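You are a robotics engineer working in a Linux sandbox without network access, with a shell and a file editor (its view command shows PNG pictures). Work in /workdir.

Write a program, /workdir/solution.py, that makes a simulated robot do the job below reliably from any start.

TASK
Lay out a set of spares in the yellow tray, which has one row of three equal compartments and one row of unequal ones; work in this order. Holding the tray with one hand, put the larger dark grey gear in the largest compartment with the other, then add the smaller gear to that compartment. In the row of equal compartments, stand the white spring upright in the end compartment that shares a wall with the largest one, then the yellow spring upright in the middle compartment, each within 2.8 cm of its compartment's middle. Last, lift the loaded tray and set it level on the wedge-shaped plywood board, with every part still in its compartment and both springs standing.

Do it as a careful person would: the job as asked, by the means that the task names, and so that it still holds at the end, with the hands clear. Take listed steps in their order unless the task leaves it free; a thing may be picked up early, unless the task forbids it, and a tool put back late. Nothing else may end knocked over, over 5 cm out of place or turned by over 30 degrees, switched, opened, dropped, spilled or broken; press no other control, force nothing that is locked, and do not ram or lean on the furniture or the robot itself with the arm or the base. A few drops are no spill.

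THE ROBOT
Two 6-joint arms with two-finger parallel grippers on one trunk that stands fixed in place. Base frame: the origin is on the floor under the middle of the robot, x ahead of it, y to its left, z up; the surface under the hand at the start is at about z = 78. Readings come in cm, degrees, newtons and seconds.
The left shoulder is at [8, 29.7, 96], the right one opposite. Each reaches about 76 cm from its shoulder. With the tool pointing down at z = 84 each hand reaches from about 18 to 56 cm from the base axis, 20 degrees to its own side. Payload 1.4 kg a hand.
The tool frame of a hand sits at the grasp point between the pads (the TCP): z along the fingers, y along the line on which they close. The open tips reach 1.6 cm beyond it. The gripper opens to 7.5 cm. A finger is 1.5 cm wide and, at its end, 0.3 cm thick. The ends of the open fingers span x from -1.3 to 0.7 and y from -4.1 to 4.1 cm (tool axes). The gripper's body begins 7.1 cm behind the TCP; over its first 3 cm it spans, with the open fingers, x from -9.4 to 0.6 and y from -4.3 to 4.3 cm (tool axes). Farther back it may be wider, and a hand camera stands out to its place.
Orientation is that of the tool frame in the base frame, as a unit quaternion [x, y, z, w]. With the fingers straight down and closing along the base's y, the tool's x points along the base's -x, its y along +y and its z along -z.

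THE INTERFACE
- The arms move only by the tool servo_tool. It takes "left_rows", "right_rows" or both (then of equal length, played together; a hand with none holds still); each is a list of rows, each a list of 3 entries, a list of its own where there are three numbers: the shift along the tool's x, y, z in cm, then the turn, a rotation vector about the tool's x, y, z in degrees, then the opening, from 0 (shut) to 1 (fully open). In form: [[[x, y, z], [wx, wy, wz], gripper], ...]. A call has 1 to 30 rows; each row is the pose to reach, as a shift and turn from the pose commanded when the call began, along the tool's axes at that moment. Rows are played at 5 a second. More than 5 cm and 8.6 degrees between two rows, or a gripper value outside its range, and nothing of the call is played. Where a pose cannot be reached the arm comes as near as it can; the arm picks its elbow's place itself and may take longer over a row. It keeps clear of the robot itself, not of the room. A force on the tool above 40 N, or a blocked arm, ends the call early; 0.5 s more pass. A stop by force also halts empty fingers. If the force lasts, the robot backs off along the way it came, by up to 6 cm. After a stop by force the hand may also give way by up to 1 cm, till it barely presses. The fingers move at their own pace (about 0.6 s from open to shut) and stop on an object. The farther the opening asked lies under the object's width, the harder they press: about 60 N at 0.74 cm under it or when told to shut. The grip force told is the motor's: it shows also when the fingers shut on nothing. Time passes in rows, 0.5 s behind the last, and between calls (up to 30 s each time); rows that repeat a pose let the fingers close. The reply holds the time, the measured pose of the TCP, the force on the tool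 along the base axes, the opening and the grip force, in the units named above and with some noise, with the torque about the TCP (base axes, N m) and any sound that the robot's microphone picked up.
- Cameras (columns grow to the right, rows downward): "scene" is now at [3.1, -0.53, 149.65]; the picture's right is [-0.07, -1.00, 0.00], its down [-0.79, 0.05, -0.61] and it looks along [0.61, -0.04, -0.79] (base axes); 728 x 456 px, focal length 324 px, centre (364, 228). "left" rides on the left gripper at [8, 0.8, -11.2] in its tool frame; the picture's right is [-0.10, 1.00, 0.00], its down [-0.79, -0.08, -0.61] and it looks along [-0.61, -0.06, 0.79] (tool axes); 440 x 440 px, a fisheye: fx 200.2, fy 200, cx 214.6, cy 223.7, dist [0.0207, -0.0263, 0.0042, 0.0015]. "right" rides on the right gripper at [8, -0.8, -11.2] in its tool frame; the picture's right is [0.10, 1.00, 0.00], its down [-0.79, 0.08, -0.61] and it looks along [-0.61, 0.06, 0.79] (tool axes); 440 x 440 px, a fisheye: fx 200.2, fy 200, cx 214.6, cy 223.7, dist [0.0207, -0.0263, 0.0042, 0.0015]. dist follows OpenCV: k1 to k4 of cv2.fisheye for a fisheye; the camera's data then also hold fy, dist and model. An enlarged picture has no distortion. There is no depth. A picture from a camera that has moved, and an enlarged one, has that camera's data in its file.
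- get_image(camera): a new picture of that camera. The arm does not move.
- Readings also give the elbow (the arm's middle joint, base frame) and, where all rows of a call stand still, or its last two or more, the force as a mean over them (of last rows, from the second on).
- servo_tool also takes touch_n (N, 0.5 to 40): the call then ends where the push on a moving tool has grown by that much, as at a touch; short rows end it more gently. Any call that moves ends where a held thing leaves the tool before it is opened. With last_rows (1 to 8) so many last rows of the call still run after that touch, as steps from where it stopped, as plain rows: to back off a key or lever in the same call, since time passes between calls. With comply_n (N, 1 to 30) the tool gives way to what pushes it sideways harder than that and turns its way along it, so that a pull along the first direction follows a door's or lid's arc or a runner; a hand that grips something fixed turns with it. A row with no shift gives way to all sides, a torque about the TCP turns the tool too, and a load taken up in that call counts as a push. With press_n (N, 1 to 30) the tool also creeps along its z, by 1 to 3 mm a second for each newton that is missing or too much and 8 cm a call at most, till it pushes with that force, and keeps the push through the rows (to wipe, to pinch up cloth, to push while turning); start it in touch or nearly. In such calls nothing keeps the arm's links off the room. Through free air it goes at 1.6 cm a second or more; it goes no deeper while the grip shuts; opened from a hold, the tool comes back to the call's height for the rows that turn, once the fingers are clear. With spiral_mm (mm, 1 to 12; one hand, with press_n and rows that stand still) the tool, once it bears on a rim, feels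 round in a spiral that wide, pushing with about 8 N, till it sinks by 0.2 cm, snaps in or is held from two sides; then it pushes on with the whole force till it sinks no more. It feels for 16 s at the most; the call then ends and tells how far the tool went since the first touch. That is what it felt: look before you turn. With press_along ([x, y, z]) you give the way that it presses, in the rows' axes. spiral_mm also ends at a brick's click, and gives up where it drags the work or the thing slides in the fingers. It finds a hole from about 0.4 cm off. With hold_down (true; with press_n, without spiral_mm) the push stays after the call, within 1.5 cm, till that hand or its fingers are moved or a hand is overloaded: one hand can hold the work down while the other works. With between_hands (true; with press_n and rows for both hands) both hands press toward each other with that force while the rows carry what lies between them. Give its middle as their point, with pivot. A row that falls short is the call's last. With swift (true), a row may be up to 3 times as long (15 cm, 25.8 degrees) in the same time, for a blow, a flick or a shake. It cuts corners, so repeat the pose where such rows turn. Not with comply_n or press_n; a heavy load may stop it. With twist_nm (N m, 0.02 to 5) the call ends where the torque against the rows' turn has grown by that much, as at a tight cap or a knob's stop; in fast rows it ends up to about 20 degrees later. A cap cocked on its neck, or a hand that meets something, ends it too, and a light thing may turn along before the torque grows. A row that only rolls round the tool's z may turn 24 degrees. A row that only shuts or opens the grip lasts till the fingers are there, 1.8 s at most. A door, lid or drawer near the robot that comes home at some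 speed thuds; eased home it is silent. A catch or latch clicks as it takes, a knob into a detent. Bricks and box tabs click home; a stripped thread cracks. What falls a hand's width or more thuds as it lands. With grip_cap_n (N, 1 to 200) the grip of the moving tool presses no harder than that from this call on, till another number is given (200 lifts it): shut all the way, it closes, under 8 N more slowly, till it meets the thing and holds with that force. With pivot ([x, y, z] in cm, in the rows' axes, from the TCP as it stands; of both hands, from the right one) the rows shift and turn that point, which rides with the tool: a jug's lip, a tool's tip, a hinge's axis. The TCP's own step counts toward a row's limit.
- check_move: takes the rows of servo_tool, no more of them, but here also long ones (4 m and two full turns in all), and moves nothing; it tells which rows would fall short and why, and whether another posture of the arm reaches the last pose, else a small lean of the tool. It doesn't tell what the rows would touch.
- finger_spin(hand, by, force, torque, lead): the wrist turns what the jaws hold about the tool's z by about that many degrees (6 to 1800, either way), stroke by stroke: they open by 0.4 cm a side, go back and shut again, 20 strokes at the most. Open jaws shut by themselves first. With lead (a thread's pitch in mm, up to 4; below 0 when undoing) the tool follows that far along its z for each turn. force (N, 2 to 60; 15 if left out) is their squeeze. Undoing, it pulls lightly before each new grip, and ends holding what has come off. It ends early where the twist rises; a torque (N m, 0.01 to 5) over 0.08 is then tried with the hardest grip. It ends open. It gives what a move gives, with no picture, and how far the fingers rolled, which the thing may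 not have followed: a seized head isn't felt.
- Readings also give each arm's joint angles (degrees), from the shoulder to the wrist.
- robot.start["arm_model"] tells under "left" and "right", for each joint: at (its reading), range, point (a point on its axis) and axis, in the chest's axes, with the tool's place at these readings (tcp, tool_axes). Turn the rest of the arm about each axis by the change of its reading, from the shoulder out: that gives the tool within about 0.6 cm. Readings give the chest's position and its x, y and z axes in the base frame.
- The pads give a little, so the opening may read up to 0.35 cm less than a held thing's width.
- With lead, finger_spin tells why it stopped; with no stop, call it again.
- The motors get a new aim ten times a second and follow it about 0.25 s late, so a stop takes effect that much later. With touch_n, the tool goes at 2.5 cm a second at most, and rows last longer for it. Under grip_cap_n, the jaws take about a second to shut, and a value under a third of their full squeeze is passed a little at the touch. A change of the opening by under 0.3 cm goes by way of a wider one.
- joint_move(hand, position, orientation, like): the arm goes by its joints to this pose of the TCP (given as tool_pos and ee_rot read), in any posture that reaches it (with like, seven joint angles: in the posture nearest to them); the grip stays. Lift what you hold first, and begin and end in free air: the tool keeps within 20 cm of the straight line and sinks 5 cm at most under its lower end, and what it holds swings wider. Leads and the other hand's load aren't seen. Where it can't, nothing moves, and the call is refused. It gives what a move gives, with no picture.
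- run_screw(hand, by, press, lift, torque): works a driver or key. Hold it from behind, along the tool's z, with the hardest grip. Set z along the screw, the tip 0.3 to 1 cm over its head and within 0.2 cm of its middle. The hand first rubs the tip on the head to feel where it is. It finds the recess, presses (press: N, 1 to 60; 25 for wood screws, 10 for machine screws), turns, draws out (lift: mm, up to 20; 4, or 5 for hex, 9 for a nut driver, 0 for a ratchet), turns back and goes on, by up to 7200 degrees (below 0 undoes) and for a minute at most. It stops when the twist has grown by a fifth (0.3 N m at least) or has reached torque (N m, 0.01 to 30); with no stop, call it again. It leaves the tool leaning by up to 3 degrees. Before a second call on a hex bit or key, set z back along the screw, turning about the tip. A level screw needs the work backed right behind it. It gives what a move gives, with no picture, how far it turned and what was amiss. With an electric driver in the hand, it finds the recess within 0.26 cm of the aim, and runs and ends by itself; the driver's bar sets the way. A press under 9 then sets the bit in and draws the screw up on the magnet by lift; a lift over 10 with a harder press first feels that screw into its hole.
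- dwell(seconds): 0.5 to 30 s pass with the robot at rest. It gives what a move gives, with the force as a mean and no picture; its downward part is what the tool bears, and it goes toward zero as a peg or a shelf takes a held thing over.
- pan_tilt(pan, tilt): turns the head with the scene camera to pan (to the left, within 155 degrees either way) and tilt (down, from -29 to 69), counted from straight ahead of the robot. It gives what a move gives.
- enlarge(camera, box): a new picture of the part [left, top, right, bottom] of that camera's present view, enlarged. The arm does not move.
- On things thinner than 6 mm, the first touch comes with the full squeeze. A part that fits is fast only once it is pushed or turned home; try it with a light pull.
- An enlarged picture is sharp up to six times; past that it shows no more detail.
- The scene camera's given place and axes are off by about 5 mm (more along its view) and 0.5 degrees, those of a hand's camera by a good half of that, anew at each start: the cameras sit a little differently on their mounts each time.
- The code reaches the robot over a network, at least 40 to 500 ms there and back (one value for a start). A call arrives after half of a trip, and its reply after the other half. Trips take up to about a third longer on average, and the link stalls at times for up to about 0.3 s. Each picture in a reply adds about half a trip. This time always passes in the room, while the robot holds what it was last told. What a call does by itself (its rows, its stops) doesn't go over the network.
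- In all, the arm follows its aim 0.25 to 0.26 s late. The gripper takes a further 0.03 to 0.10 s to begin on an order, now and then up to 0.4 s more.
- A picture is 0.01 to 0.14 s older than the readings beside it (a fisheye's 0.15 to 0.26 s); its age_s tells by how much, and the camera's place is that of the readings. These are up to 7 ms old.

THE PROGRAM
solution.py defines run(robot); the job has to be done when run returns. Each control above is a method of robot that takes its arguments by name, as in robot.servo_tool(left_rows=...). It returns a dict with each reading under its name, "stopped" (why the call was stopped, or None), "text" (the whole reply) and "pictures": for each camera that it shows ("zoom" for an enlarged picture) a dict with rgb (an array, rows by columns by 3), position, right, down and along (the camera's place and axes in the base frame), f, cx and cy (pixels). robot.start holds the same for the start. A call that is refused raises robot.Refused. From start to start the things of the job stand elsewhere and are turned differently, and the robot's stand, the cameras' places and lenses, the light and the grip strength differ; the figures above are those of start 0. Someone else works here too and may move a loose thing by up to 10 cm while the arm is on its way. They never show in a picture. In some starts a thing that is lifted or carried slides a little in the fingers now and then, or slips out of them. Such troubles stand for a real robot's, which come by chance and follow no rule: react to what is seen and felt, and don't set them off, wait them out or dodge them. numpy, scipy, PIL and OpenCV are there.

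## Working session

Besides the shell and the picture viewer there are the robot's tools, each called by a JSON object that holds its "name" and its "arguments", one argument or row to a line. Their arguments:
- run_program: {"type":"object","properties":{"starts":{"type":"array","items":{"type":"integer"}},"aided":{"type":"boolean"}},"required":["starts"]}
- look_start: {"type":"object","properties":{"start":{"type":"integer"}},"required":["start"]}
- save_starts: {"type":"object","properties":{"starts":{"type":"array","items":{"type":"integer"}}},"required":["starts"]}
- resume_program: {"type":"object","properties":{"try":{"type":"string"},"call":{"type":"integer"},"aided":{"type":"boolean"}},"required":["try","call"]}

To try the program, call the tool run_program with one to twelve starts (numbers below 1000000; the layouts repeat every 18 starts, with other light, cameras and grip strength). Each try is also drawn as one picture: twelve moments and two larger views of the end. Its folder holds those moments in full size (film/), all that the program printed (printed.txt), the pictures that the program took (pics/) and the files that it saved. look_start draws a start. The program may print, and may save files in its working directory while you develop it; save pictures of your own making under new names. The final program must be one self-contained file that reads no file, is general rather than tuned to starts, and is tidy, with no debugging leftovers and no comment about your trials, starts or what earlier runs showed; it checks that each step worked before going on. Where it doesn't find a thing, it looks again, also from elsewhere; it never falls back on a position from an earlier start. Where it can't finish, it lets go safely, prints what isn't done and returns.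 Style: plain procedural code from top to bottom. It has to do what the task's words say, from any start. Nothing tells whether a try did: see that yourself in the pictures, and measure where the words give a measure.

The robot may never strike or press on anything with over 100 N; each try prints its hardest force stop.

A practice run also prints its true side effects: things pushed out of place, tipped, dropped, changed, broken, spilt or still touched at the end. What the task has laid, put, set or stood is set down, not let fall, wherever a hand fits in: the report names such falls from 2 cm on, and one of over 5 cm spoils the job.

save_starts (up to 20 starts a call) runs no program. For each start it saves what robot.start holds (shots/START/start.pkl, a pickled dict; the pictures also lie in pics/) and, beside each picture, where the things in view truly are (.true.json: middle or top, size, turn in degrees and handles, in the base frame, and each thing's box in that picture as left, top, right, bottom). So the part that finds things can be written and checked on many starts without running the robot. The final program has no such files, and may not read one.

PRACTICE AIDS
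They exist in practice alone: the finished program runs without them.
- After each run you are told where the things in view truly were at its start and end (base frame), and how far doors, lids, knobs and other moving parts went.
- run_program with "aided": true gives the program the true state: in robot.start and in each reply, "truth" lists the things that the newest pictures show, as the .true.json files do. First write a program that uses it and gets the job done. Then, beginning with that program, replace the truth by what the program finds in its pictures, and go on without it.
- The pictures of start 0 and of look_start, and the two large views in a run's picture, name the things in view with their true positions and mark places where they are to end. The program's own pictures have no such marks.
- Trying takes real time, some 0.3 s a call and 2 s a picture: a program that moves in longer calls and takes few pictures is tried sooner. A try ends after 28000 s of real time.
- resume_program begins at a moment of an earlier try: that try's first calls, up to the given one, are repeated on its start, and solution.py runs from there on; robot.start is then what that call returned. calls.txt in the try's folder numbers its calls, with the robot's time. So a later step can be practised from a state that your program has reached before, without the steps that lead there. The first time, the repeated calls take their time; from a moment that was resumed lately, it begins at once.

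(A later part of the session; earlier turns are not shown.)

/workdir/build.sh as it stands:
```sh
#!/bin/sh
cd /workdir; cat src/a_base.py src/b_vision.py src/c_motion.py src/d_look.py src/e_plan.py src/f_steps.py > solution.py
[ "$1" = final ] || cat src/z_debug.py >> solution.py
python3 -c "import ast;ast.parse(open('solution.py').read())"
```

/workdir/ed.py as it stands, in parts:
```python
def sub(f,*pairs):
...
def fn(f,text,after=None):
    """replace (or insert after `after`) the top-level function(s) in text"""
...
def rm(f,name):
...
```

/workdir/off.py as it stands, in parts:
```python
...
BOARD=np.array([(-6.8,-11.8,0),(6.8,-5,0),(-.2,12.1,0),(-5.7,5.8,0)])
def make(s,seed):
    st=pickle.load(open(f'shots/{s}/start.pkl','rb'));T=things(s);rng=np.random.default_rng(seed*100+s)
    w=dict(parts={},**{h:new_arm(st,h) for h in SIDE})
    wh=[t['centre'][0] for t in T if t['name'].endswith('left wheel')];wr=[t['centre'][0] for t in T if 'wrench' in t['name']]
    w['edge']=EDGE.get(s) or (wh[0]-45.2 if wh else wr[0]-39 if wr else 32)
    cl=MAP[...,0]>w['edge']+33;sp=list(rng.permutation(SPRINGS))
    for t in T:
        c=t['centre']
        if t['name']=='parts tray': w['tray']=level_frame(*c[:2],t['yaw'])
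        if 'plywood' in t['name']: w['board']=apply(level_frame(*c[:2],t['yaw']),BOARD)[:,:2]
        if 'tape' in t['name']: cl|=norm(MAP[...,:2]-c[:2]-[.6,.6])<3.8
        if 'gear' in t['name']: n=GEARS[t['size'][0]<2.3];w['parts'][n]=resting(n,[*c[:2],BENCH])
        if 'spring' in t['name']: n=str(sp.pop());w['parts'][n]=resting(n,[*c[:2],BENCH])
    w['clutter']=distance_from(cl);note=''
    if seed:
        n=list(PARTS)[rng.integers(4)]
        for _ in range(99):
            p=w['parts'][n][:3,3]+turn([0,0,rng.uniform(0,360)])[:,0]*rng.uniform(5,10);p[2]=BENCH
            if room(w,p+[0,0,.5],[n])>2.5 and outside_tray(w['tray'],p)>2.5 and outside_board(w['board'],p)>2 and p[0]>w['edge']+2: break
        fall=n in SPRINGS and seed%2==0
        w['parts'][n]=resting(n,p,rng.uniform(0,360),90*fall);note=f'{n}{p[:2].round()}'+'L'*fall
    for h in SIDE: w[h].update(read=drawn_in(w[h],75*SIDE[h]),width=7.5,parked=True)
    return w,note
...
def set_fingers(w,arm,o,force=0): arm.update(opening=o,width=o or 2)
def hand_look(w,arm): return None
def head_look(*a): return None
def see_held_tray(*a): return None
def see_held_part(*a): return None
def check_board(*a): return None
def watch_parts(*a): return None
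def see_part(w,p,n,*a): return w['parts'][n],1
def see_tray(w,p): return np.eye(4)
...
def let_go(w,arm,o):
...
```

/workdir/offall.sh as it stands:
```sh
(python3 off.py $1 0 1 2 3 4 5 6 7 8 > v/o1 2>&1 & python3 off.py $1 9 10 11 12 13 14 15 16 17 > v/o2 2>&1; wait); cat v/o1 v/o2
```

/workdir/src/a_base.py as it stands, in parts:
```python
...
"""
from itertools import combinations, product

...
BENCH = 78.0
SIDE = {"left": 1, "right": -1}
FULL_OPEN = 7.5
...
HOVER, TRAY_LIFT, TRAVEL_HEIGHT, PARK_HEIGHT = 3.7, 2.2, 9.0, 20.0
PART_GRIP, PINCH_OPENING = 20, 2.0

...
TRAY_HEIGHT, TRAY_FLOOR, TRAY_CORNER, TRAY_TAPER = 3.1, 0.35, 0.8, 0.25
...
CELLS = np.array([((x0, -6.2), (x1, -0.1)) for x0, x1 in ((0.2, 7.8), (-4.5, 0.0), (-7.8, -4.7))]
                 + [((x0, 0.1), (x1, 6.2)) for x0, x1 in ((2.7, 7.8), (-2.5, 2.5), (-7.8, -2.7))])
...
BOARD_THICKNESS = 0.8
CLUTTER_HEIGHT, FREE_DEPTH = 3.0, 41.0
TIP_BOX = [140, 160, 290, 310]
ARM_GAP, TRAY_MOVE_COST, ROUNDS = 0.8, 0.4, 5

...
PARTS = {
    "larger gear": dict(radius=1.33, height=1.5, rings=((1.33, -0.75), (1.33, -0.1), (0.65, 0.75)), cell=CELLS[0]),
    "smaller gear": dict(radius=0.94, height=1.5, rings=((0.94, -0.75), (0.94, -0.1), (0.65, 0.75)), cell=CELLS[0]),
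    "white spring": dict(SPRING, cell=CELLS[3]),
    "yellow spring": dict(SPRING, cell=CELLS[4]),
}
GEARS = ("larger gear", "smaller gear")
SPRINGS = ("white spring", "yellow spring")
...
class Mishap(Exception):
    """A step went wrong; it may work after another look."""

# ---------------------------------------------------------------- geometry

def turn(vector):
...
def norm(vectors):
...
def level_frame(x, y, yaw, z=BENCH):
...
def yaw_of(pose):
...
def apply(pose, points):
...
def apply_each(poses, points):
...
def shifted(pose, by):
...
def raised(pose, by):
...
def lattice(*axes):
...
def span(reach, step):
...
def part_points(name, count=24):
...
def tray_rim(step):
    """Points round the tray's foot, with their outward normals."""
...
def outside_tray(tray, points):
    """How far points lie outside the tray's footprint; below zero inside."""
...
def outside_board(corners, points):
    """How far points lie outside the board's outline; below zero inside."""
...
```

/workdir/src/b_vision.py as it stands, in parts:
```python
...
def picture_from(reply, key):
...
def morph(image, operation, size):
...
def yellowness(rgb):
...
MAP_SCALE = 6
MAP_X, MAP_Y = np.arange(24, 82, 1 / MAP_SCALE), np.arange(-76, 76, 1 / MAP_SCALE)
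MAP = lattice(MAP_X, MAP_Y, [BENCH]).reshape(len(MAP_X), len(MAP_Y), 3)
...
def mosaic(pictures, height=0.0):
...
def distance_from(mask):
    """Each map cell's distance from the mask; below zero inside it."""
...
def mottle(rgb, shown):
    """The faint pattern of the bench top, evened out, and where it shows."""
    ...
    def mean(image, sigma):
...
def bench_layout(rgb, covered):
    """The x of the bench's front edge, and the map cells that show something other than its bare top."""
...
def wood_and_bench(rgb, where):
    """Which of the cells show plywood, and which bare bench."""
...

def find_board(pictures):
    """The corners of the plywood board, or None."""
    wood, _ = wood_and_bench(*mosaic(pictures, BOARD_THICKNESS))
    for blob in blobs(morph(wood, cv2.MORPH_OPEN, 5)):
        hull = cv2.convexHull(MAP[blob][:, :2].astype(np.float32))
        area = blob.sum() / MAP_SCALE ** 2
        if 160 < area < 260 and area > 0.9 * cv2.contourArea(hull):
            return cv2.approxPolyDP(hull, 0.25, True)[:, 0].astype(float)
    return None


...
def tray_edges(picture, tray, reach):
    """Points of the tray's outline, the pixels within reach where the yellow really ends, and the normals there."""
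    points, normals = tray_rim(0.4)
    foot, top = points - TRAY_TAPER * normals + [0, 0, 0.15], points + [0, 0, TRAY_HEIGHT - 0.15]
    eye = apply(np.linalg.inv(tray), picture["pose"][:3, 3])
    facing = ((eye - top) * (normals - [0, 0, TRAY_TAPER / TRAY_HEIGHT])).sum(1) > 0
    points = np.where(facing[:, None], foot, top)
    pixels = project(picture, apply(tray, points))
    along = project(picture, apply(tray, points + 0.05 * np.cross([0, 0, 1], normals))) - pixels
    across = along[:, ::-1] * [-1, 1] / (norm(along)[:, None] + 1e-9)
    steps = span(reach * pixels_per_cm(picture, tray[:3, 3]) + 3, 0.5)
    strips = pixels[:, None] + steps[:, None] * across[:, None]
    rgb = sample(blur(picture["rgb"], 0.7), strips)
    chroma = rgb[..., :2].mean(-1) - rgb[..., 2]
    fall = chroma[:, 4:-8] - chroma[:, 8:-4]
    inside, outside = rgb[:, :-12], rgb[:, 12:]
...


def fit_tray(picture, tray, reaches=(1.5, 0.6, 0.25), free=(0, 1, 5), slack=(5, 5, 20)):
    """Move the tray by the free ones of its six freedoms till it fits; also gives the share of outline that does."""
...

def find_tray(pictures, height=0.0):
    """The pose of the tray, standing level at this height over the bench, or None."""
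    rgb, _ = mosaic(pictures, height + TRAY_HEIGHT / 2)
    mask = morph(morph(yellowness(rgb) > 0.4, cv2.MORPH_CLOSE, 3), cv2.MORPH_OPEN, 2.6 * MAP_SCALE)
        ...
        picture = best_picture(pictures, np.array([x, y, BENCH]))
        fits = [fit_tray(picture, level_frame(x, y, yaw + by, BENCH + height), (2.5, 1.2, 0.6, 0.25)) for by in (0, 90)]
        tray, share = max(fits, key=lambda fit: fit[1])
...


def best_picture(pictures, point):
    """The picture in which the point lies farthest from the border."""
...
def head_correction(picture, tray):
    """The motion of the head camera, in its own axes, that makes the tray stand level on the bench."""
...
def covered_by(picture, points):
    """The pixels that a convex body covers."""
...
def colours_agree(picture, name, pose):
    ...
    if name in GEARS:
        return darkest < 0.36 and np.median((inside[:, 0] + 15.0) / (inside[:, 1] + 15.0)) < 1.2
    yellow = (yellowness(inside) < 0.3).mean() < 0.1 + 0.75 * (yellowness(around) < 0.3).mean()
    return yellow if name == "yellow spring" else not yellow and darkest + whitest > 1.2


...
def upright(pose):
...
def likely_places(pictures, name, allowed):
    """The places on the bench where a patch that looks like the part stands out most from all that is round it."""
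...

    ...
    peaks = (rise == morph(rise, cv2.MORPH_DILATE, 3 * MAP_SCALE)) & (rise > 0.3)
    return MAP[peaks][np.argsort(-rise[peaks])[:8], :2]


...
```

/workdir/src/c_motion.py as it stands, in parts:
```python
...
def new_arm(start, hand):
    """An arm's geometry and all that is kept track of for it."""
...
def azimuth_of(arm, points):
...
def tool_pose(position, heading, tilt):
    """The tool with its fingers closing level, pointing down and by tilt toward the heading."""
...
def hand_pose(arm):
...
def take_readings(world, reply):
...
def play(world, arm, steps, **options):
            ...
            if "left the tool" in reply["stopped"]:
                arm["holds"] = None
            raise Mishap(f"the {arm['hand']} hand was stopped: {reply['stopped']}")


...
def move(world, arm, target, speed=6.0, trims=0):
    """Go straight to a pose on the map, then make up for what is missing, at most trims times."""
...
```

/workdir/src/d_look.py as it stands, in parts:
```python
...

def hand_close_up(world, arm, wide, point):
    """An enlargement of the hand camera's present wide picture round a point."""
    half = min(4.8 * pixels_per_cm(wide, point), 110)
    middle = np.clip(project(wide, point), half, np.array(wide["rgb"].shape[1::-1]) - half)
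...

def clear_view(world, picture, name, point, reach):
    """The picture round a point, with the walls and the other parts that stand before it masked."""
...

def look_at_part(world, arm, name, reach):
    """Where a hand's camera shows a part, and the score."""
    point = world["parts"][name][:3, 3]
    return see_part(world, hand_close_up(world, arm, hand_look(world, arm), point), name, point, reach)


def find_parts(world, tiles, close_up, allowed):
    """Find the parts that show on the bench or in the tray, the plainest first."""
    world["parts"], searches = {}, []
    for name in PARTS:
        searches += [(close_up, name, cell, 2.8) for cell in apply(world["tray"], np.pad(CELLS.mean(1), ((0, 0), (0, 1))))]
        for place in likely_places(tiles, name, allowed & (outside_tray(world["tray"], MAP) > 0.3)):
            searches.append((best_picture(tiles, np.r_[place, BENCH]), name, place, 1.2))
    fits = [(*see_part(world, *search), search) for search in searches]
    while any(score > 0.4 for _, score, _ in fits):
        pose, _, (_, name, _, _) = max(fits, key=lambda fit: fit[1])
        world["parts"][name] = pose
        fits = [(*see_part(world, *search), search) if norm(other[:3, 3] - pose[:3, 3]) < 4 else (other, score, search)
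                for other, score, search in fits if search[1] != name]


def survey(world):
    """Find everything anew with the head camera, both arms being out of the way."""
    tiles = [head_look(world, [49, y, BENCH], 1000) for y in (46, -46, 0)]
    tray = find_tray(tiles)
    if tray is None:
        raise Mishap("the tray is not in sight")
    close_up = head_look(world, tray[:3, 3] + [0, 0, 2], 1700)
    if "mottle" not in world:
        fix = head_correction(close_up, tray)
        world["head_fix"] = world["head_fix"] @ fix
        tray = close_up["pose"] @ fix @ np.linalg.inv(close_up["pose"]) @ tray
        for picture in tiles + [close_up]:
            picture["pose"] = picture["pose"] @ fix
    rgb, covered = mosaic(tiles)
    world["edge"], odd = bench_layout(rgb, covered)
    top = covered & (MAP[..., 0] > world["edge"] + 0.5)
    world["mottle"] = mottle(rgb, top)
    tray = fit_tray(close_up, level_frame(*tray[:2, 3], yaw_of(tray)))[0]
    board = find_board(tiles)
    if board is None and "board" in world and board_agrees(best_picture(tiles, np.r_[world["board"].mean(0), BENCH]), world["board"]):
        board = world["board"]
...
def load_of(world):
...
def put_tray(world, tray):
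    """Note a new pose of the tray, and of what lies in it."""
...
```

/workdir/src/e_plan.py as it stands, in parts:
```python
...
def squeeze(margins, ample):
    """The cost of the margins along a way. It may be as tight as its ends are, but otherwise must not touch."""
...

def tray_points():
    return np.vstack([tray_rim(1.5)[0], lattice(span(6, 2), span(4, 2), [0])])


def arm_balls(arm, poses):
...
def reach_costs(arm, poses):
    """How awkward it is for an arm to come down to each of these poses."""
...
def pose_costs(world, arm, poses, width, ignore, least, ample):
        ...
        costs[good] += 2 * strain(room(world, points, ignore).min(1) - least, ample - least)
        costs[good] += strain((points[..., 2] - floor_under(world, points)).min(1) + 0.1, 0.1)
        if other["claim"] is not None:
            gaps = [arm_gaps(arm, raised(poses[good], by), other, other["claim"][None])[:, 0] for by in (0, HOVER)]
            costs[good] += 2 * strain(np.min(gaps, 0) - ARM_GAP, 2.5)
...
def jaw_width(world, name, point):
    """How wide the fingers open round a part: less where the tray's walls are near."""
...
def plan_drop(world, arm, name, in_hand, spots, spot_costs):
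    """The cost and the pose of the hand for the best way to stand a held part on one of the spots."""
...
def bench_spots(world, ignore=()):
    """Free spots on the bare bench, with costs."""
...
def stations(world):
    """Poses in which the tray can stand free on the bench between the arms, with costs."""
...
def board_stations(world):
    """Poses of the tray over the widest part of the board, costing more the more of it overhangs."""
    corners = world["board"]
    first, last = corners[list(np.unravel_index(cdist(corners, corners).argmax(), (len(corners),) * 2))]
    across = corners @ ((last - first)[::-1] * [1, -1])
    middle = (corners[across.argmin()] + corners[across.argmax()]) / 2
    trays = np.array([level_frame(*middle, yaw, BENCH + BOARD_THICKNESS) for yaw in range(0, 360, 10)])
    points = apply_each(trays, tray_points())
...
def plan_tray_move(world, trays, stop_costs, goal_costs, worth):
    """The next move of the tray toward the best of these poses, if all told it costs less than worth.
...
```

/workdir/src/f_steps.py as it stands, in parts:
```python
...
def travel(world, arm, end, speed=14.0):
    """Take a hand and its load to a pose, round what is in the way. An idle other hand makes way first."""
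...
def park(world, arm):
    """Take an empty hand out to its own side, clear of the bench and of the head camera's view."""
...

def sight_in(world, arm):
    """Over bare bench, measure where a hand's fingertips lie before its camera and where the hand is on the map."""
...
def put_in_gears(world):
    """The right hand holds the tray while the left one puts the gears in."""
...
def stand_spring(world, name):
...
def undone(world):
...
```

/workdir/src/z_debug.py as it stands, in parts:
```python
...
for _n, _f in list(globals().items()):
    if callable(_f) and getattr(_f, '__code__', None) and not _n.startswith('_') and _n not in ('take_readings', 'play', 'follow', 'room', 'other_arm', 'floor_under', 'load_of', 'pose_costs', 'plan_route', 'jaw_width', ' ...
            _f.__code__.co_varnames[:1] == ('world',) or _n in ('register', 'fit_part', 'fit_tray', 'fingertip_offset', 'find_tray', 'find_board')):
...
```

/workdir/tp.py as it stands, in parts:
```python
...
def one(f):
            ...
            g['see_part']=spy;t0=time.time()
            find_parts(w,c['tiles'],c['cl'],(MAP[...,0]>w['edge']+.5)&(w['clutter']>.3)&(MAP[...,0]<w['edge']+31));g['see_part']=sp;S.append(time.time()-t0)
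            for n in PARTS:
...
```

```bash
cd /workdir && cat > e1.py <<'E'
from ed import *
rm('d_look','board_agrees')
fn('b_vision','''
def refit_board(pictures, corners):
    """The corners of the partly hidden board: as they were, unless wood now shows beside them."""
    rgb, shown = mosaic(pictures, BOARD_THICKNESS)
    outside = outside_board(corners, MAP)
    wood, bare = wood_and_bench(rgb, shown & (outside < 12) & (rgb.mean(-1) > 60))
    wood = morph(wood, cv2.MORPH_OPEN, 7) > 0
    if (wood & (outside > 0.8)).sum() < 5 * MAP_SCALE ** 2:
        return corners
    evidence = np.float32(wood - 0.5 * bare)
    axis = span(16, 1 / MAP_SCALE)
    best = evidence[outside < 0].sum() + 5 * MAP_SCALE ** 2, corners
    for yaw in range(0, 360, 4):
        shape = (corners - corners.mean(0)) @ turn([0, 0, yaw])[:2, :2]
        stencil = np.float32(outside_board(shape, lattice(axis, axis)) < 0).reshape(len(axis), -1)
        scores = cv2.filter2D(evidence, -1, stencil, borderType=cv2.BORDER_CONSTANT)
        best = max(best, (scores.max(), shape + MAP.reshape(-1, 3)[scores.argmax(), :2]), key=lambda fit: fit[0])
    return best[1]
''',after='find_board')
fn('d_look','''
def turn_head(world, pan):
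    take_readings(world, world["robot"].pan_tilt(pan=pan, tilt=HEAD_TILT))
    world["scene"] = picture_from(world["robot"].get_image(camera="scene"), "scene")
''',after='head_look')
fn('d_look','''
def hidden(world, picture, name, pose):
    """Whether walls, fingers or other parts hide much of a part at this pose."""
    view = clear_view(world, picture, name, pose[:3, 3], 4)
    inside = covered_by(view, apply(pose, part_points(name)))
    return view["clear"][inside].sum() <= 0.65 * inside.sum()
''',after='clear_view')
fn('d_look','''
def look_at_part(world, arm, name, reach):
    """Correct a part's pose with a hand's camera, as far as it is in sight."""
    pose = world["parts"][name]
    picture = hand_close_up(world, arm, hand_look(world, arm), pose[:3, 3], 4.8)
    seen, score = see_part(world, picture, name, pose[:3, 3], reach)
    if score > 0.5:
        world["parts"][name] = seen
    elif score < 0.25 and not hidden(world, picture, name, pose):
        raise Mishap(f"the {name} is not where it should be")


def find_parts(world, pictures, close_up, stowed):
    """Find the parts not yet known, on the bench or in the tray, the plainest first.

    One that was stowed in the tray is taken to be still there if its place is hidden and it shows nowhere else.
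    """
    cells = apply(world["tray"], np.pad(CELLS.mean(1), ((0, 0), (0, 1))))
    depth = MAP[..., 0] - world["edge"]
    bench = (depth > 0.5) & (depth < SEARCH_DEPTH) & (world["clutter"] > 0.3) & (outside_tray(world["tray"], MAP) > 0.3)
    fits = []
    for name in missing_parts(world):
        searches = [(close_up, name, cell, 2.8) for cell in cells]
        searches += [(best_picture(pictures, place), name, place, 1.2) for place in likely_places(pictures, name, bench)]
        fits += [(*see_part(world, *search), search) for search in searches]
        if name in stowed and name in GEARS and hidden(world, close_up, name, world["tray"] @ stowed[name]):
            fits.append((world["tray"] @ stowed[name], 0.65, (close_up, name, None, 0)))
    while any(score > 0.42 for _, score, _ in fits):
        pose, _, (_, name, _, _) = max(fits, key=lambda fit: fit[1])
        world["parts"][name] = pose
        fits = [fit for fit in fits if fit[2][1] != name]
        for i, (other, _, search) in enumerate(fits):
            if search[3] and norm(other[:3, 3] - pose[:3, 3]) < 4:
                fits[i] = *see_part(world, *search), search


def missing_parts(world):
    return [name for name in PARTS if name not in world["parts"]]


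def survey(world):
    """Find everything anew with the head camera, both arms being out of the way."""
    tiles = [head_look(world, [49, y, BENCH], 1000) for y in (46, -46, 0)]
    tray = find_tray(tiles)
    if tray is None:
        raise Unseen("the tray is not in sight")
    close_up = head_look(world, tray[:3, 3] + [0, 0, 2], 1700)
    if "board" not in world:
        fix = head_correction(close_up, tray)
        world["head_fix"] = world["head_fix"] @ fix
        tray = close_up["pose"] @ fix @ np.linalg.inv(close_up["pose"]) @ tray
        for picture in tiles + [close_up]:
            picture["pose"] = picture["pose"] @ fix
    board = refit_board(tiles, world["board"]) if "board" in world else find_board(tiles)
    if board is None:
        raise Unseen("the board is not in sight")
    tray = standing_tray(close_up, tray, board)
    stowed = {name: np.linalg.inv(world["tray"]) @ world["parts"][name] for name in load_of(world)}
    rgb, covered = mosaic(tiles)
    edge, odd = bench_layout(rgb, covered)
    odd &= morph((yellowness(rgb) > 0.3) & (outside_tray(tray, MAP) < 5), cv2.MORPH_DILATE, 7) == 0
    odd &= (outside_tray(tray, MAP) > 1.5) & (outside_board(board, MAP) > 1.2)
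    clutter = (morph(odd, cv2.MORPH_OPEN, 4.2 * MAP_SCALE) > 0) | odd & (MAP[..., 0] > edge + SEARCH_DEPTH)
    world.update(tray=tray, board=board, edge=edge, parts={}, mottle=mottle(rgb, covered & (MAP[..., 0] > edge + 0.5)),
                 clutter=distance_from(clutter | (MAP[..., 0] > MAP_X[-2])))
    find_parts(world, tiles, close_up, stowed)


def see_tray(world, picture):
    """Correct the standing tray's pose from a picture; gives the correction."""
    tray, share = fit_tray(picture, world["tray"])
    if share < 0.2:
        tray = find_tray([head_look(world, world["tray"][:3, 3], 800)])
        if tray is not None:
            put_tray(world, tray)
        raise Mishap("the tray is not where it should be")
    change = tray @ np.linalg.inv(world["tray"])
    put_tray(world, tray)
    return change


def see_held_tray(world, arm):
    """Measure how the lifted tray lies in the fingers."""
    picture = hand_look(world, arm)
    tray, share = fit_tray(picture, hand_pose(arm) @ arm["in_hand"], (1.5, 0.7, 0.35, 0.25), range(6), (0.5, 0.5, 0.5, 8, 8, 8))
    if share < 0.2 or arm["width"] < LEAST_WALL:
        raise Mishap("the tray does not lie in the fingers as it should")
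    arm["in_hand"] = np.linalg.inv(hand_pose(arm)) @ tray


def on_board(world):
    return "board" in world and norm(world["tray"][:2, 3] - board_middle(world["board"])) < 1.8
''',after='survey')
rm('f_steps','see_held_tray')
fn('b_vision','''
def standing_tray(picture, tray, board):
    """The exact pose of the tray: on the bench, on the board, or aslant over the board's edge."""
    tray = level_frame(*tray[:2, 3], yaw_of(tray))
    if outside_board(board, apply(tray, tray_points())).min() > 0:
        return fit_tray(picture, tray)[0]
    if outside_board(board, tray[:3, 3]) < -2:
        return fit_tray(picture, raised(tray, BOARD_THICKNESS))[0]
    return fit_tray(picture, raised(tray, BOARD_THICKNESS / 2), free=range(6), slack=(5, 5, 0.05, 3, 3, 20))[0]
''',after='find_tray')
sub('b_vision','''def find_tray(pictures, height=0.0):
    """The pose of the tray, standing level at this height over the bench, or None."""
    rgb, _ = mosaic(pictures, height + TRAY_HEIGHT / 2)''','''def find_tray(pictures):
    """The pose of the tray, taken to stand on the bench, or None."""
    rgb, _ = mosaic(pictures, TRAY_HEIGHT / 2)''','yaw + by, BENCH + height)','yaw + by)','[np.argsort(-rise[peaks])[:8], :2]','[np.argsort(-rise[peaks])[:8]]')
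rm('e_plan','tray_points')
fn('a_base','''
def tray_points():
    return np.vstack([tray_rim(1.5)[0], lattice(span(6, 2), span(4, 2), [0])])
''',after='tray_rim')
fn('a_base','''
def board_middle(corners):
    """The middle of the board where it is widest."""
    first, last = corners[list(np.unravel_index(cdist(corners, corners).argmax(), (len(corners),) * 2))]
    across = corners @ ((last - first)[::-1] * [1, -1])
    return (corners[across.argmin()] + corners[across.argmax()]) / 2
''',after='outside_board')
sub('a_base','''# ---------------------------------------------------------------- geometry''','''class Unseen(Mishap):
    """Something was not found."""


# ---------------------------------------------------------------- geometry''',
'CLUTTER_HEIGHT, FREE_DEPTH = 3.0, 41.0','CLUTTER_HEIGHT, SEARCH_DEPTH, FREE_DEPTH = 3.0, 34.0, 41.0\nHEAD_TILT = 56','0.8, 0.4, 5','0.8, 0.4, 8',
'PART_GRIP, PINCH_OPENING = 20, 2.0','PART_GRIP, PINCH_OPENING, LEAST_WALL, LEAST_PART = 20, 2.0, 0.05, 0.5')
sub('d_look','def hand_close_up(world, arm, wide, point):','def hand_close_up(world, arm, wide, point, reach):','min(4.8 * pixels','min(reach * pixels')
sub('e_plan','''    first, last = corners[list(np.unravel_index(cdist(corners, corners).argmax(), (len(corners),) * 2))]
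    across = corners @ ((last - first)[::-1] * [1, -1])
    middle = (corners[across.argmin()] + corners[across.argmax()]) / 2
''','','level_frame(*middle, yaw, BENCH + BOARD','level_frame(*board_middle(corners), yaw, BENCH + BOARD',
'.min(1) + 0.1, 0.1)','.min(1) + 0.3, 0.3)',
'''            if other["claim"] is not None:
                cost += 2 * squeeze''','''            if load is not None:
                cost += 2 * squeeze(apply_each(path, load).mean(1)[:, 0] - world["edge"] - 2, 4)
            if other["claim"] is not None:
                cost += 2 * squeeze''')
fn('f_steps','''
def search_by_hand(world):
    """Look for missing parts with the hands' cameras: over the tray, behind it and along the bench."""
    points = [world["tray"][:3, 3] + [beyond, 0, 0] for beyond in (0, 9)]
    points += list(lattice([world["edge"] + 16], (0, 22, -22, 44, -44), [BENCH]))
    for point in points:
        arm = world["left" if point[1] > 0 else "right"]
        poses = np.array([tool_pose(point + [-back, 0, 14], azimuth_of(arm, point) + by, tilt)
                          for back, by, tilt in lattice(range(-6, 19, 3), (-70, 0, 70), (-15, 0))])
        cameras = apply_each(poses, HAND_CAMERA[None])[:, 0]
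        costs = reach_costs(arm, poses) + norm(cameras[:, :2] - point[:2]) / 4
        if missing_parts(world) and np.isfinite(costs.min()):
            arm["opening"] = FULL_OPEN
            travel(world, arm, poses[costs.argmin()])
            picture = hand_close_up(world, arm, hand_look(world, arm), point, 14)
            find_parts(world, [picture], picture, {})
    if missing_parts(world):
        raise Unseen(f"the {missing_parts(world)[0]} is not in sight")


def pick_up(world, arm, name, grip, in_hand):
    part = world["parts"][name]
    arm["opening"] = jaw_width(world, name, part[:3, 3])
    travel(world, arm, raised(grip, HOVER))
    for reach in (1.0, 0.6):
        look_at_part(world, arm, name, reach)
        if upright(world["parts"][name]) != upright(part):
            raise Mishap(f"the {name} does not lie as it seemed to")
        grip, part = shifted(grip, world["parts"][name][:3, 3] - part[:3, 3]), world["parts"][name]
        move(world, arm, grip, 4, trims=1)
    set_fingers(world, arm, 0, PART_GRIP)
    if arm["width"] < LEAST_PART:
        raise Mishap(f"the fingers missed the {name}")
    short = np.minimum(grip[:3, 3] - hand_pose(arm)[:3, 3], [np.inf, np.inf, 0.1]) @ grip[:3, :3]
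    arm["holds"], arm["in_hand"] = name, shifted(in_hand, short * [1, 0, 1])
    del world["parts"][name]
    move(world, arm, raised(grip, HOVER + 0.4))


def set_down(world, arm, spots, spot_costs):
    """Stand the held part on the best of the spots, and see that it stands there."""
    name = arm["holds"]
    cost, drop = plan_drop(world, arm, name, arm["in_hand"], spots, spot_costs)
    if not np.isfinite(cost):
        raise Mishap(f"there is no room to set the {name} down")
    travel(world, arm, raised(drop, HOVER), 10)
    picture = hand_look(world, arm)
    if outside_tray(world["tray"], spots[0]) < 0:
        drop = see_tray(world, picture) @ drop
    move(world, arm, raised(drop, HOVER - 0.4))
    move(world, arm, raised(drop, 0.7), 4)
    hand_look(world, arm)
    move(world, arm, raised(drop, -0.1), 2)
    if arm["width"] < LEAST_PART:
        raise Mishap(f"the {name} has slipped out")
    part = world["parts"][name] = drop @ arm["in_hand"]
    let_go(world, arm, jaw_width(world, name, part[:3, 3]))
    look_at_part(world, arm, name, 0.8)


def grip_tray(world, arm, pinch):
    arm["opening"] = PINCH_OPENING
    travel(world, arm, raised(world["tray"] @ pinch, HOVER))
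    for _ in range(2):
        see_tray(world, hand_look(world, arm))
        move(world, arm, world["tray"] @ pinch, 4, trims=1)
    set_fingers(world, arm, 0)
    if arm["width"] < LEAST_WALL:
        raise Mishap("the fingers missed the tray's wall")
    see_tray(world, hand_look(world, arm))
    arm.update(holds="tray", claim=hand_pose(arm), in_hand=np.linalg.inv(hand_pose(arm)) @ world["tray"])


def carrying(arm, tray, height):
    """The pose of the hand that holds the tray level, at a height over the bench."""
    return level_frame(*tray[:2, 3], yaw_of(tray), BENCH + height) @ np.linalg.inv(arm["in_hand"])


def move_tray(world, arm, pinch, goal):
    """Carry the tray to a pose, levelling it anew whenever it has slid in the fingers."""
    grip_tray(world, arm, pinch)
    move(world, arm, carrying(arm, world["tray"], TRAY_LIFT), 3, trims=1)
    see_held_tray(world, arm)
    move(world, arm, carrying(arm, world["tray"], TRAY_LIFT), 3)
    travel(world, arm, carrying(arm, goal, TRAY_LIFT), 8)
    floor, board = goal[2, 3] - BENCH, world["board"]
    world["board"] = refit_board([head_look(world, np.r_[board.mean(0), BENCH], 800)], board)
    if floor > 0 and world["board"] is not board:
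        raise Mishap("the board has been moved")
    for height, speed in ((0.7, 3), (-0.15, 1.5)):
        see_held_tray(world, arm)
        move(world, arm, carrying(arm, goal, floor + height), speed)
    put_tray(world, goal)
    let_go(world, arm, PINCH_OPENING)
    see_tray(world, hand_look(world, arm))


def deliver_tray(world):
    """Lift the tray onto the board, turning it on the bench first if no one grip can do that."""
    for stops_left in (2, 1, 0):
        (trays, stop_costs), (goals, goal_costs) = stations(world), board_stations(world)
        stop_costs = stop_costs + (2 - stops_left) * TRAY_MOVE_COST
        plan = plan_tray_move(world, np.concatenate([trays, goals]), np.r_[stop_costs, np.zeros(len(goals))],
                              np.r_[np.full(len(trays), np.inf), goal_costs], np.inf)
        if plan is None:
            raise Mishap("no hand can take the tray to the board")
        move_tray(world, *plan)
        if on_board(world):
            return


def put_down_here(world, arm):
    """Lower what the hand holds till it touches, and let go."""
    points = tray_points() if arm["holds"] == "tray" else part_points(arm["holds"])
    points = apply(hand_pose(arm) @ arm["in_hand"], points)
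    floor = BENCH + BOARD_THICKNESS * (outside_board(world["board"], points) < 0)
    move(world, arm, raised(hand_pose(arm), (floor - points[:, 2]).max()), 2)
    let_go(world, arm, arm["width"] + 1.2)


def clear_hands(world):
    """Set down what the hands hold, let go and take both arms out of the way."""
    for arm in sorted((world[hand] for hand in SIDE), key=lambda arm: arm["holds"] == "tray"):
        if arm["holds"] in PARTS and arm["width"] > LEAST_PART:
            spots, costs = bench_spots(world)
            with suppress(Mishap):
                set_down(world, arm, spots, costs + norm(spots - hand_pose(arm)[:3, 3]) / 20)
        if arm["holds"] and arm["width"] > LEAST_WALL:
            with suppress(Mishap):
                put_down_here(world, arm)
        if hand_pose(arm)[2, 3] < BENCH + TRAVEL_HEIGHT - 1:
            let_go(world, arm, arm["opening"] or arm["width"] + 1.0)
        arm["holds"] = arm["claim"] = None
        park(world, arm)


def run(robot):
    world = dict(robot=robot, head_fix=np.eye(4), parts={}, **{hand: new_arm(robot.start, hand) for hand in SIDE})
    turn_head(world, 0)
    for rounds_left in range(ROUNDS, -1, -1):
        try:
            clear_hands(world)
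            survey(world)
            if not undone(world) or not rounds_left:
                break
            for hand in SIDE:
                if world[hand]["tip_offset"] is None:
                    sight_in(world, world[hand])
            search_by_hand(world)
            if not undone(world):
                break
            put_in_gears(world)
            for name in SPRINGS:
                stand_spring(world, name)
            deliver_tray(world)
        except (Mishap, robot.Refused) as mishap:
            print(f"Looking again, as {mishap}.")
            if isinstance(mishap, Unseen):
                turn_head(world, (0, 12, -12)[rounds_left % 3])
    with suppress(Mishap, robot.Refused):
        clear_hands(world)
    print("Not done: " + "; ".join(undone(world)) if undone(world) else "Done: the loaded tray stands on the board.")
''',after='sight_in')
sub('a_base','from itertools import combinations, product','from contextlib import suppress')
sub('c_motion','''                arm["holds"] = None
''','''                lost, arm["holds"] = arm["holds"], None
                raise Mishap(f"the {lost or 'load'} has slipped out")
''')
s=open('tp.py').read()
s=s.replace("find_parts(w,c['tiles'],c['cl'],(MAP[...,0]>w['edge']+.5)&(w['clutter']>.3)&(MAP[...,0]<w['edge']+31))","w['parts']={};find_parts(w,c['tiles'],c['cl'],{})");open('tp.py','w').write(s)
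s=open('off.py').read()
s=s.replace("def see_held_part(*a): return None\ndef check_board(*a): return None\ndef watch_parts(*a): return None\n","def look_at_part(*a): return None\ndef refit_board(p,c): return c\n");open('off.py','w').write(s)
sub('z_debug',"'cell_spots')","'cell_spots', 'missing_parts', 'clear_view', 'hand_picture')")
E
python3 e1.py; ./build.sh; python3 tp.py s; sh offall.sh 0
```

```text
head larger gear true 81 81 82 83 84 84 84 85 | false 80 75 75 75 72 69 58 51
head smaller gear true 75 80 80 83 85 87 89 90 | false 74 73 72 67 57 56 54 54
head white spring true 68 69 85 85 85 86 87 88 | false 49 48 47 43 38 38 38 33
head yellow spring true 65 67 68 70 71 94 98 98 | false 56 18 16 15 14 13 9 8
cpu 8.6 13.3
28 pictures
0  Tl(49,4,120;5,-0,t8) Ll[t15 r0.2 g3] Sl[t30 r0.5 g3] Wl[t15 r0.6] Yl[t15 r0.6] Tr(42,-21,150;-5,-2,t31) 3s
1  Tr(60,8,100;-8,4,t31) Lr[t25 @43,12] Ll[t35 r0.4 g4] Sl[t30 r-0.1 g5] Wl[t20 r0.6] Yl[t25 r0.6] Tr(52,-47,20;-8,4,t31) 2s
2  Tr(45,-8,100;5,0,t20) Lr[t30 @50,9] Ll[t15 r0.2 g3] Sl[t40 r0.4 g3] Wl[t15 r0.6] Yl[t25 r0.6] Tr(57,-43,-30;-5,-3,t8) 2s
3  Tr(48,-4,140;5,-0,t8) Lr[t25 @43,12] Ll[t15 r0.2 g3] Sl[t30 r0.5 g3] Wl[t15 r0.8] Yl[t25 r0.8] Tr(55,-46,80;-5,-2,t31) 2s
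4  Ll[t15 @53,27] Ll[t5 r0.6 g4] Sl[t30 r0.2 g3] Wl[t25 r0.6] Yl[t15 r0.5] Tr(48,-24,60;-6,6,t20) 4s
5  Tl(50,0,100;-3,4,t20) Lr[t35 @48,15] Ll[t15 r0.2 g3] Sl[t30 r0.2 g3] Wl[t15 r0.6] Yl[t15 r0.6] Tr(57,-35,90;-5,-2,t31) 2s
6  Tl(49,12,120;0,-3,t8) Ll[t40 r0.4 g4] Sl[t15 r0.2 g4] Wl[t15 r0.6] Yl[t15 r0.6] Tr(50,-14,120;-5,-2,t41) 2s
7  Tl(43,8,40;2,-6,t31) Ll[t15 @38,21] Ll[t25 r0.1 g3] Sl[t30 r-0.1 g5] Wl[t10 r0.5] Yl[t10 r0.6] Tr(43,-31,150;-5,-3,t8) 7s
8  Tl(49,4,120;5,-0,t8) Ll[t35 r0.4 g4] Sl[t10 r0.5 g3] Wl[t15 r0.6] Yl[t15 r0.6] Tr(43,-21,130;-5,-2,t31) 2s
9  Tl(46,-4,120;6,-0,t20) Lr[t35 @53,9] Ll[t15 r0.2 g3] Sl[t30 r0.5 g3] Wl[t15 r0.7] Yl[t15 r0.7] Tr(55,-27,70;-5,-3,t20) 7s
10  Ll[t15 @38,18] Ll[t10 r0.6 g5] Sl[t30 r0.2 g5] Wl[t10 r0.5] Yl[t10 r0.5] Tr(51,-13,60;-6,6,t20) 4s
11  Tl(46,12,40;-3,-6,t20) Ll[t15 @40,24] Ll[t5 r0.8 g5] Sl[t15 r0.1 g3] Wl[t10 r0.5] Yl[t10 r0.6] Tr(50,-29,10;-3,-6,t31) 8s
12  Tr(43,4,40;-3,-6,t31) Lr[t30 @38,18] Ll[t30 r-0.0 g4] Sl[t10 r-0.1 g3] Wl[t10 r0.5] Yl[t10 r0.6] Tr(46,-36,110;-5,-3,t8) 7s
13  Tl(46,0,120;6,-0,t31) Lr[t25 @38,12] Ll[t15 r0.2 g3] Sl[t30 r0.5 g3] Wl[t15 r0.7] Yl[t15 r0.7] Tr(56,-31,100;-5,-3,t20) 8s
14  Tl(43,4,40;-3,3,t8) Ll[t25 @53,15] Ll[t30 r-0.0 g4] Sl[t10 r-0.1 g3] Wl[t10 r0.5] Yl[t25 r0.7] Tr(44,-33,-70;-2,-6,t8) 3s
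15  Tr(46,0,140;6,-0,t20) Lr[t40 @56,9] Ll[t20 r0.2 g4] Sl[t30 r0.5 g3] Wl[t15 r0.8] Yl[t25 r0.8] Tr(46,0,120;-5,-3,t20) Tr(58,-38,90;-5,-2,t31) 9s
16  Lr[t25 @38,15] Ll[t15 r0.2 g3] Sl[t30 r0.5 g3] Wl[t15 r0.7] Yl[t15 r0.8] Tr(52,-34,110;-5,-3,t20) 3s
17  Tl(43,4,60;0,-3,t8) Ll[t30 @56,15] Ll[t15 r0.6 g5] Sl[t25 r0.5 g5] Wl[t10 r0.5] Yl[t10 r0.5] Tr(47,-26,130;-5,-3,t8) 3s
```

View /workdir/v/a.png

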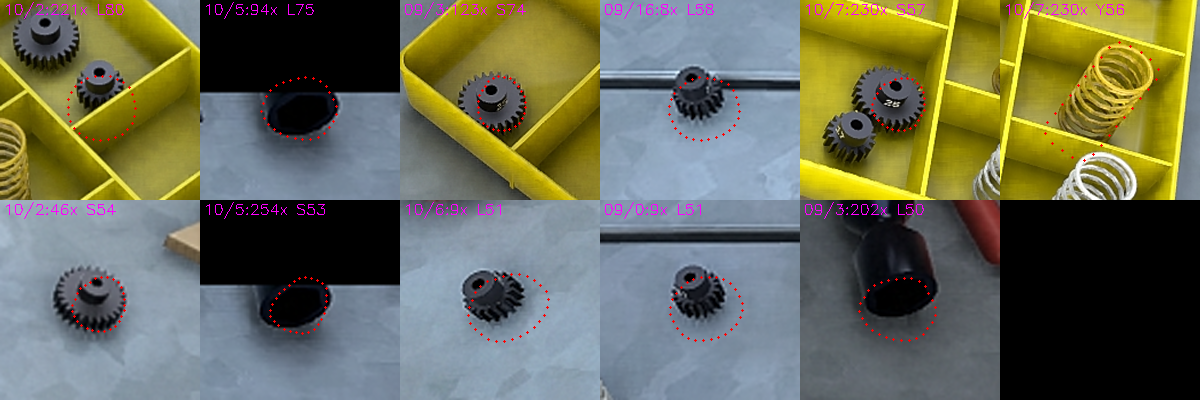

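```bash
cd /workdir && python3 - <<'E'
from ed import *
sub('b_vision','''        return darkest < 0.36 and np.median((inside[:, 0] + 15.0) / (inside[:, 1] + 15.0)) < 1.2
''','''        red, green, _ = np.percentile(inside, 60, 0)
        return darkest < 0.36 and 0.17 * usual < red < 1.2 * green + 3
''')
sub('d_look','''    fits = []
    for name in missing''','''    bench &= np.min([norm(MAP[..., :2] - world[hand]["base"][:2]) for hand in SIDE], 0) < 68
    fits = []
    for name in missing''')
E
./build.sh; python3 tp.py sh
```

```text
hand larger gear true 0 0 58 76 80 85 86 87 | false 0 0 0 0 0 0 0
hand smaller gear true 0 0 66 70 86 88 88 88 | false 0 0 0 0
hand white spring true 0 69 71 79 80 85 90 90 | false
hand yellow spring true 70 72 74 100 100 100 100 100 | false
head larger gear true 81 81 82 83 84 84 84 85 | false 80 61 60 58 51 51 51 50
head smaller gear true 75 80 80 83 85 87 89 90 | false 74 73 72 67 57 56 54 54
head white spring true 68 69 85 85 85 86 87 88 | false 49 48 47 43 38 38 38 33
head yellow spring true 65 67 68 70 71 94 98 98 | false 56 18 16 15 14 13 9 8
cpu 8.9 14.8
23 pictures
```

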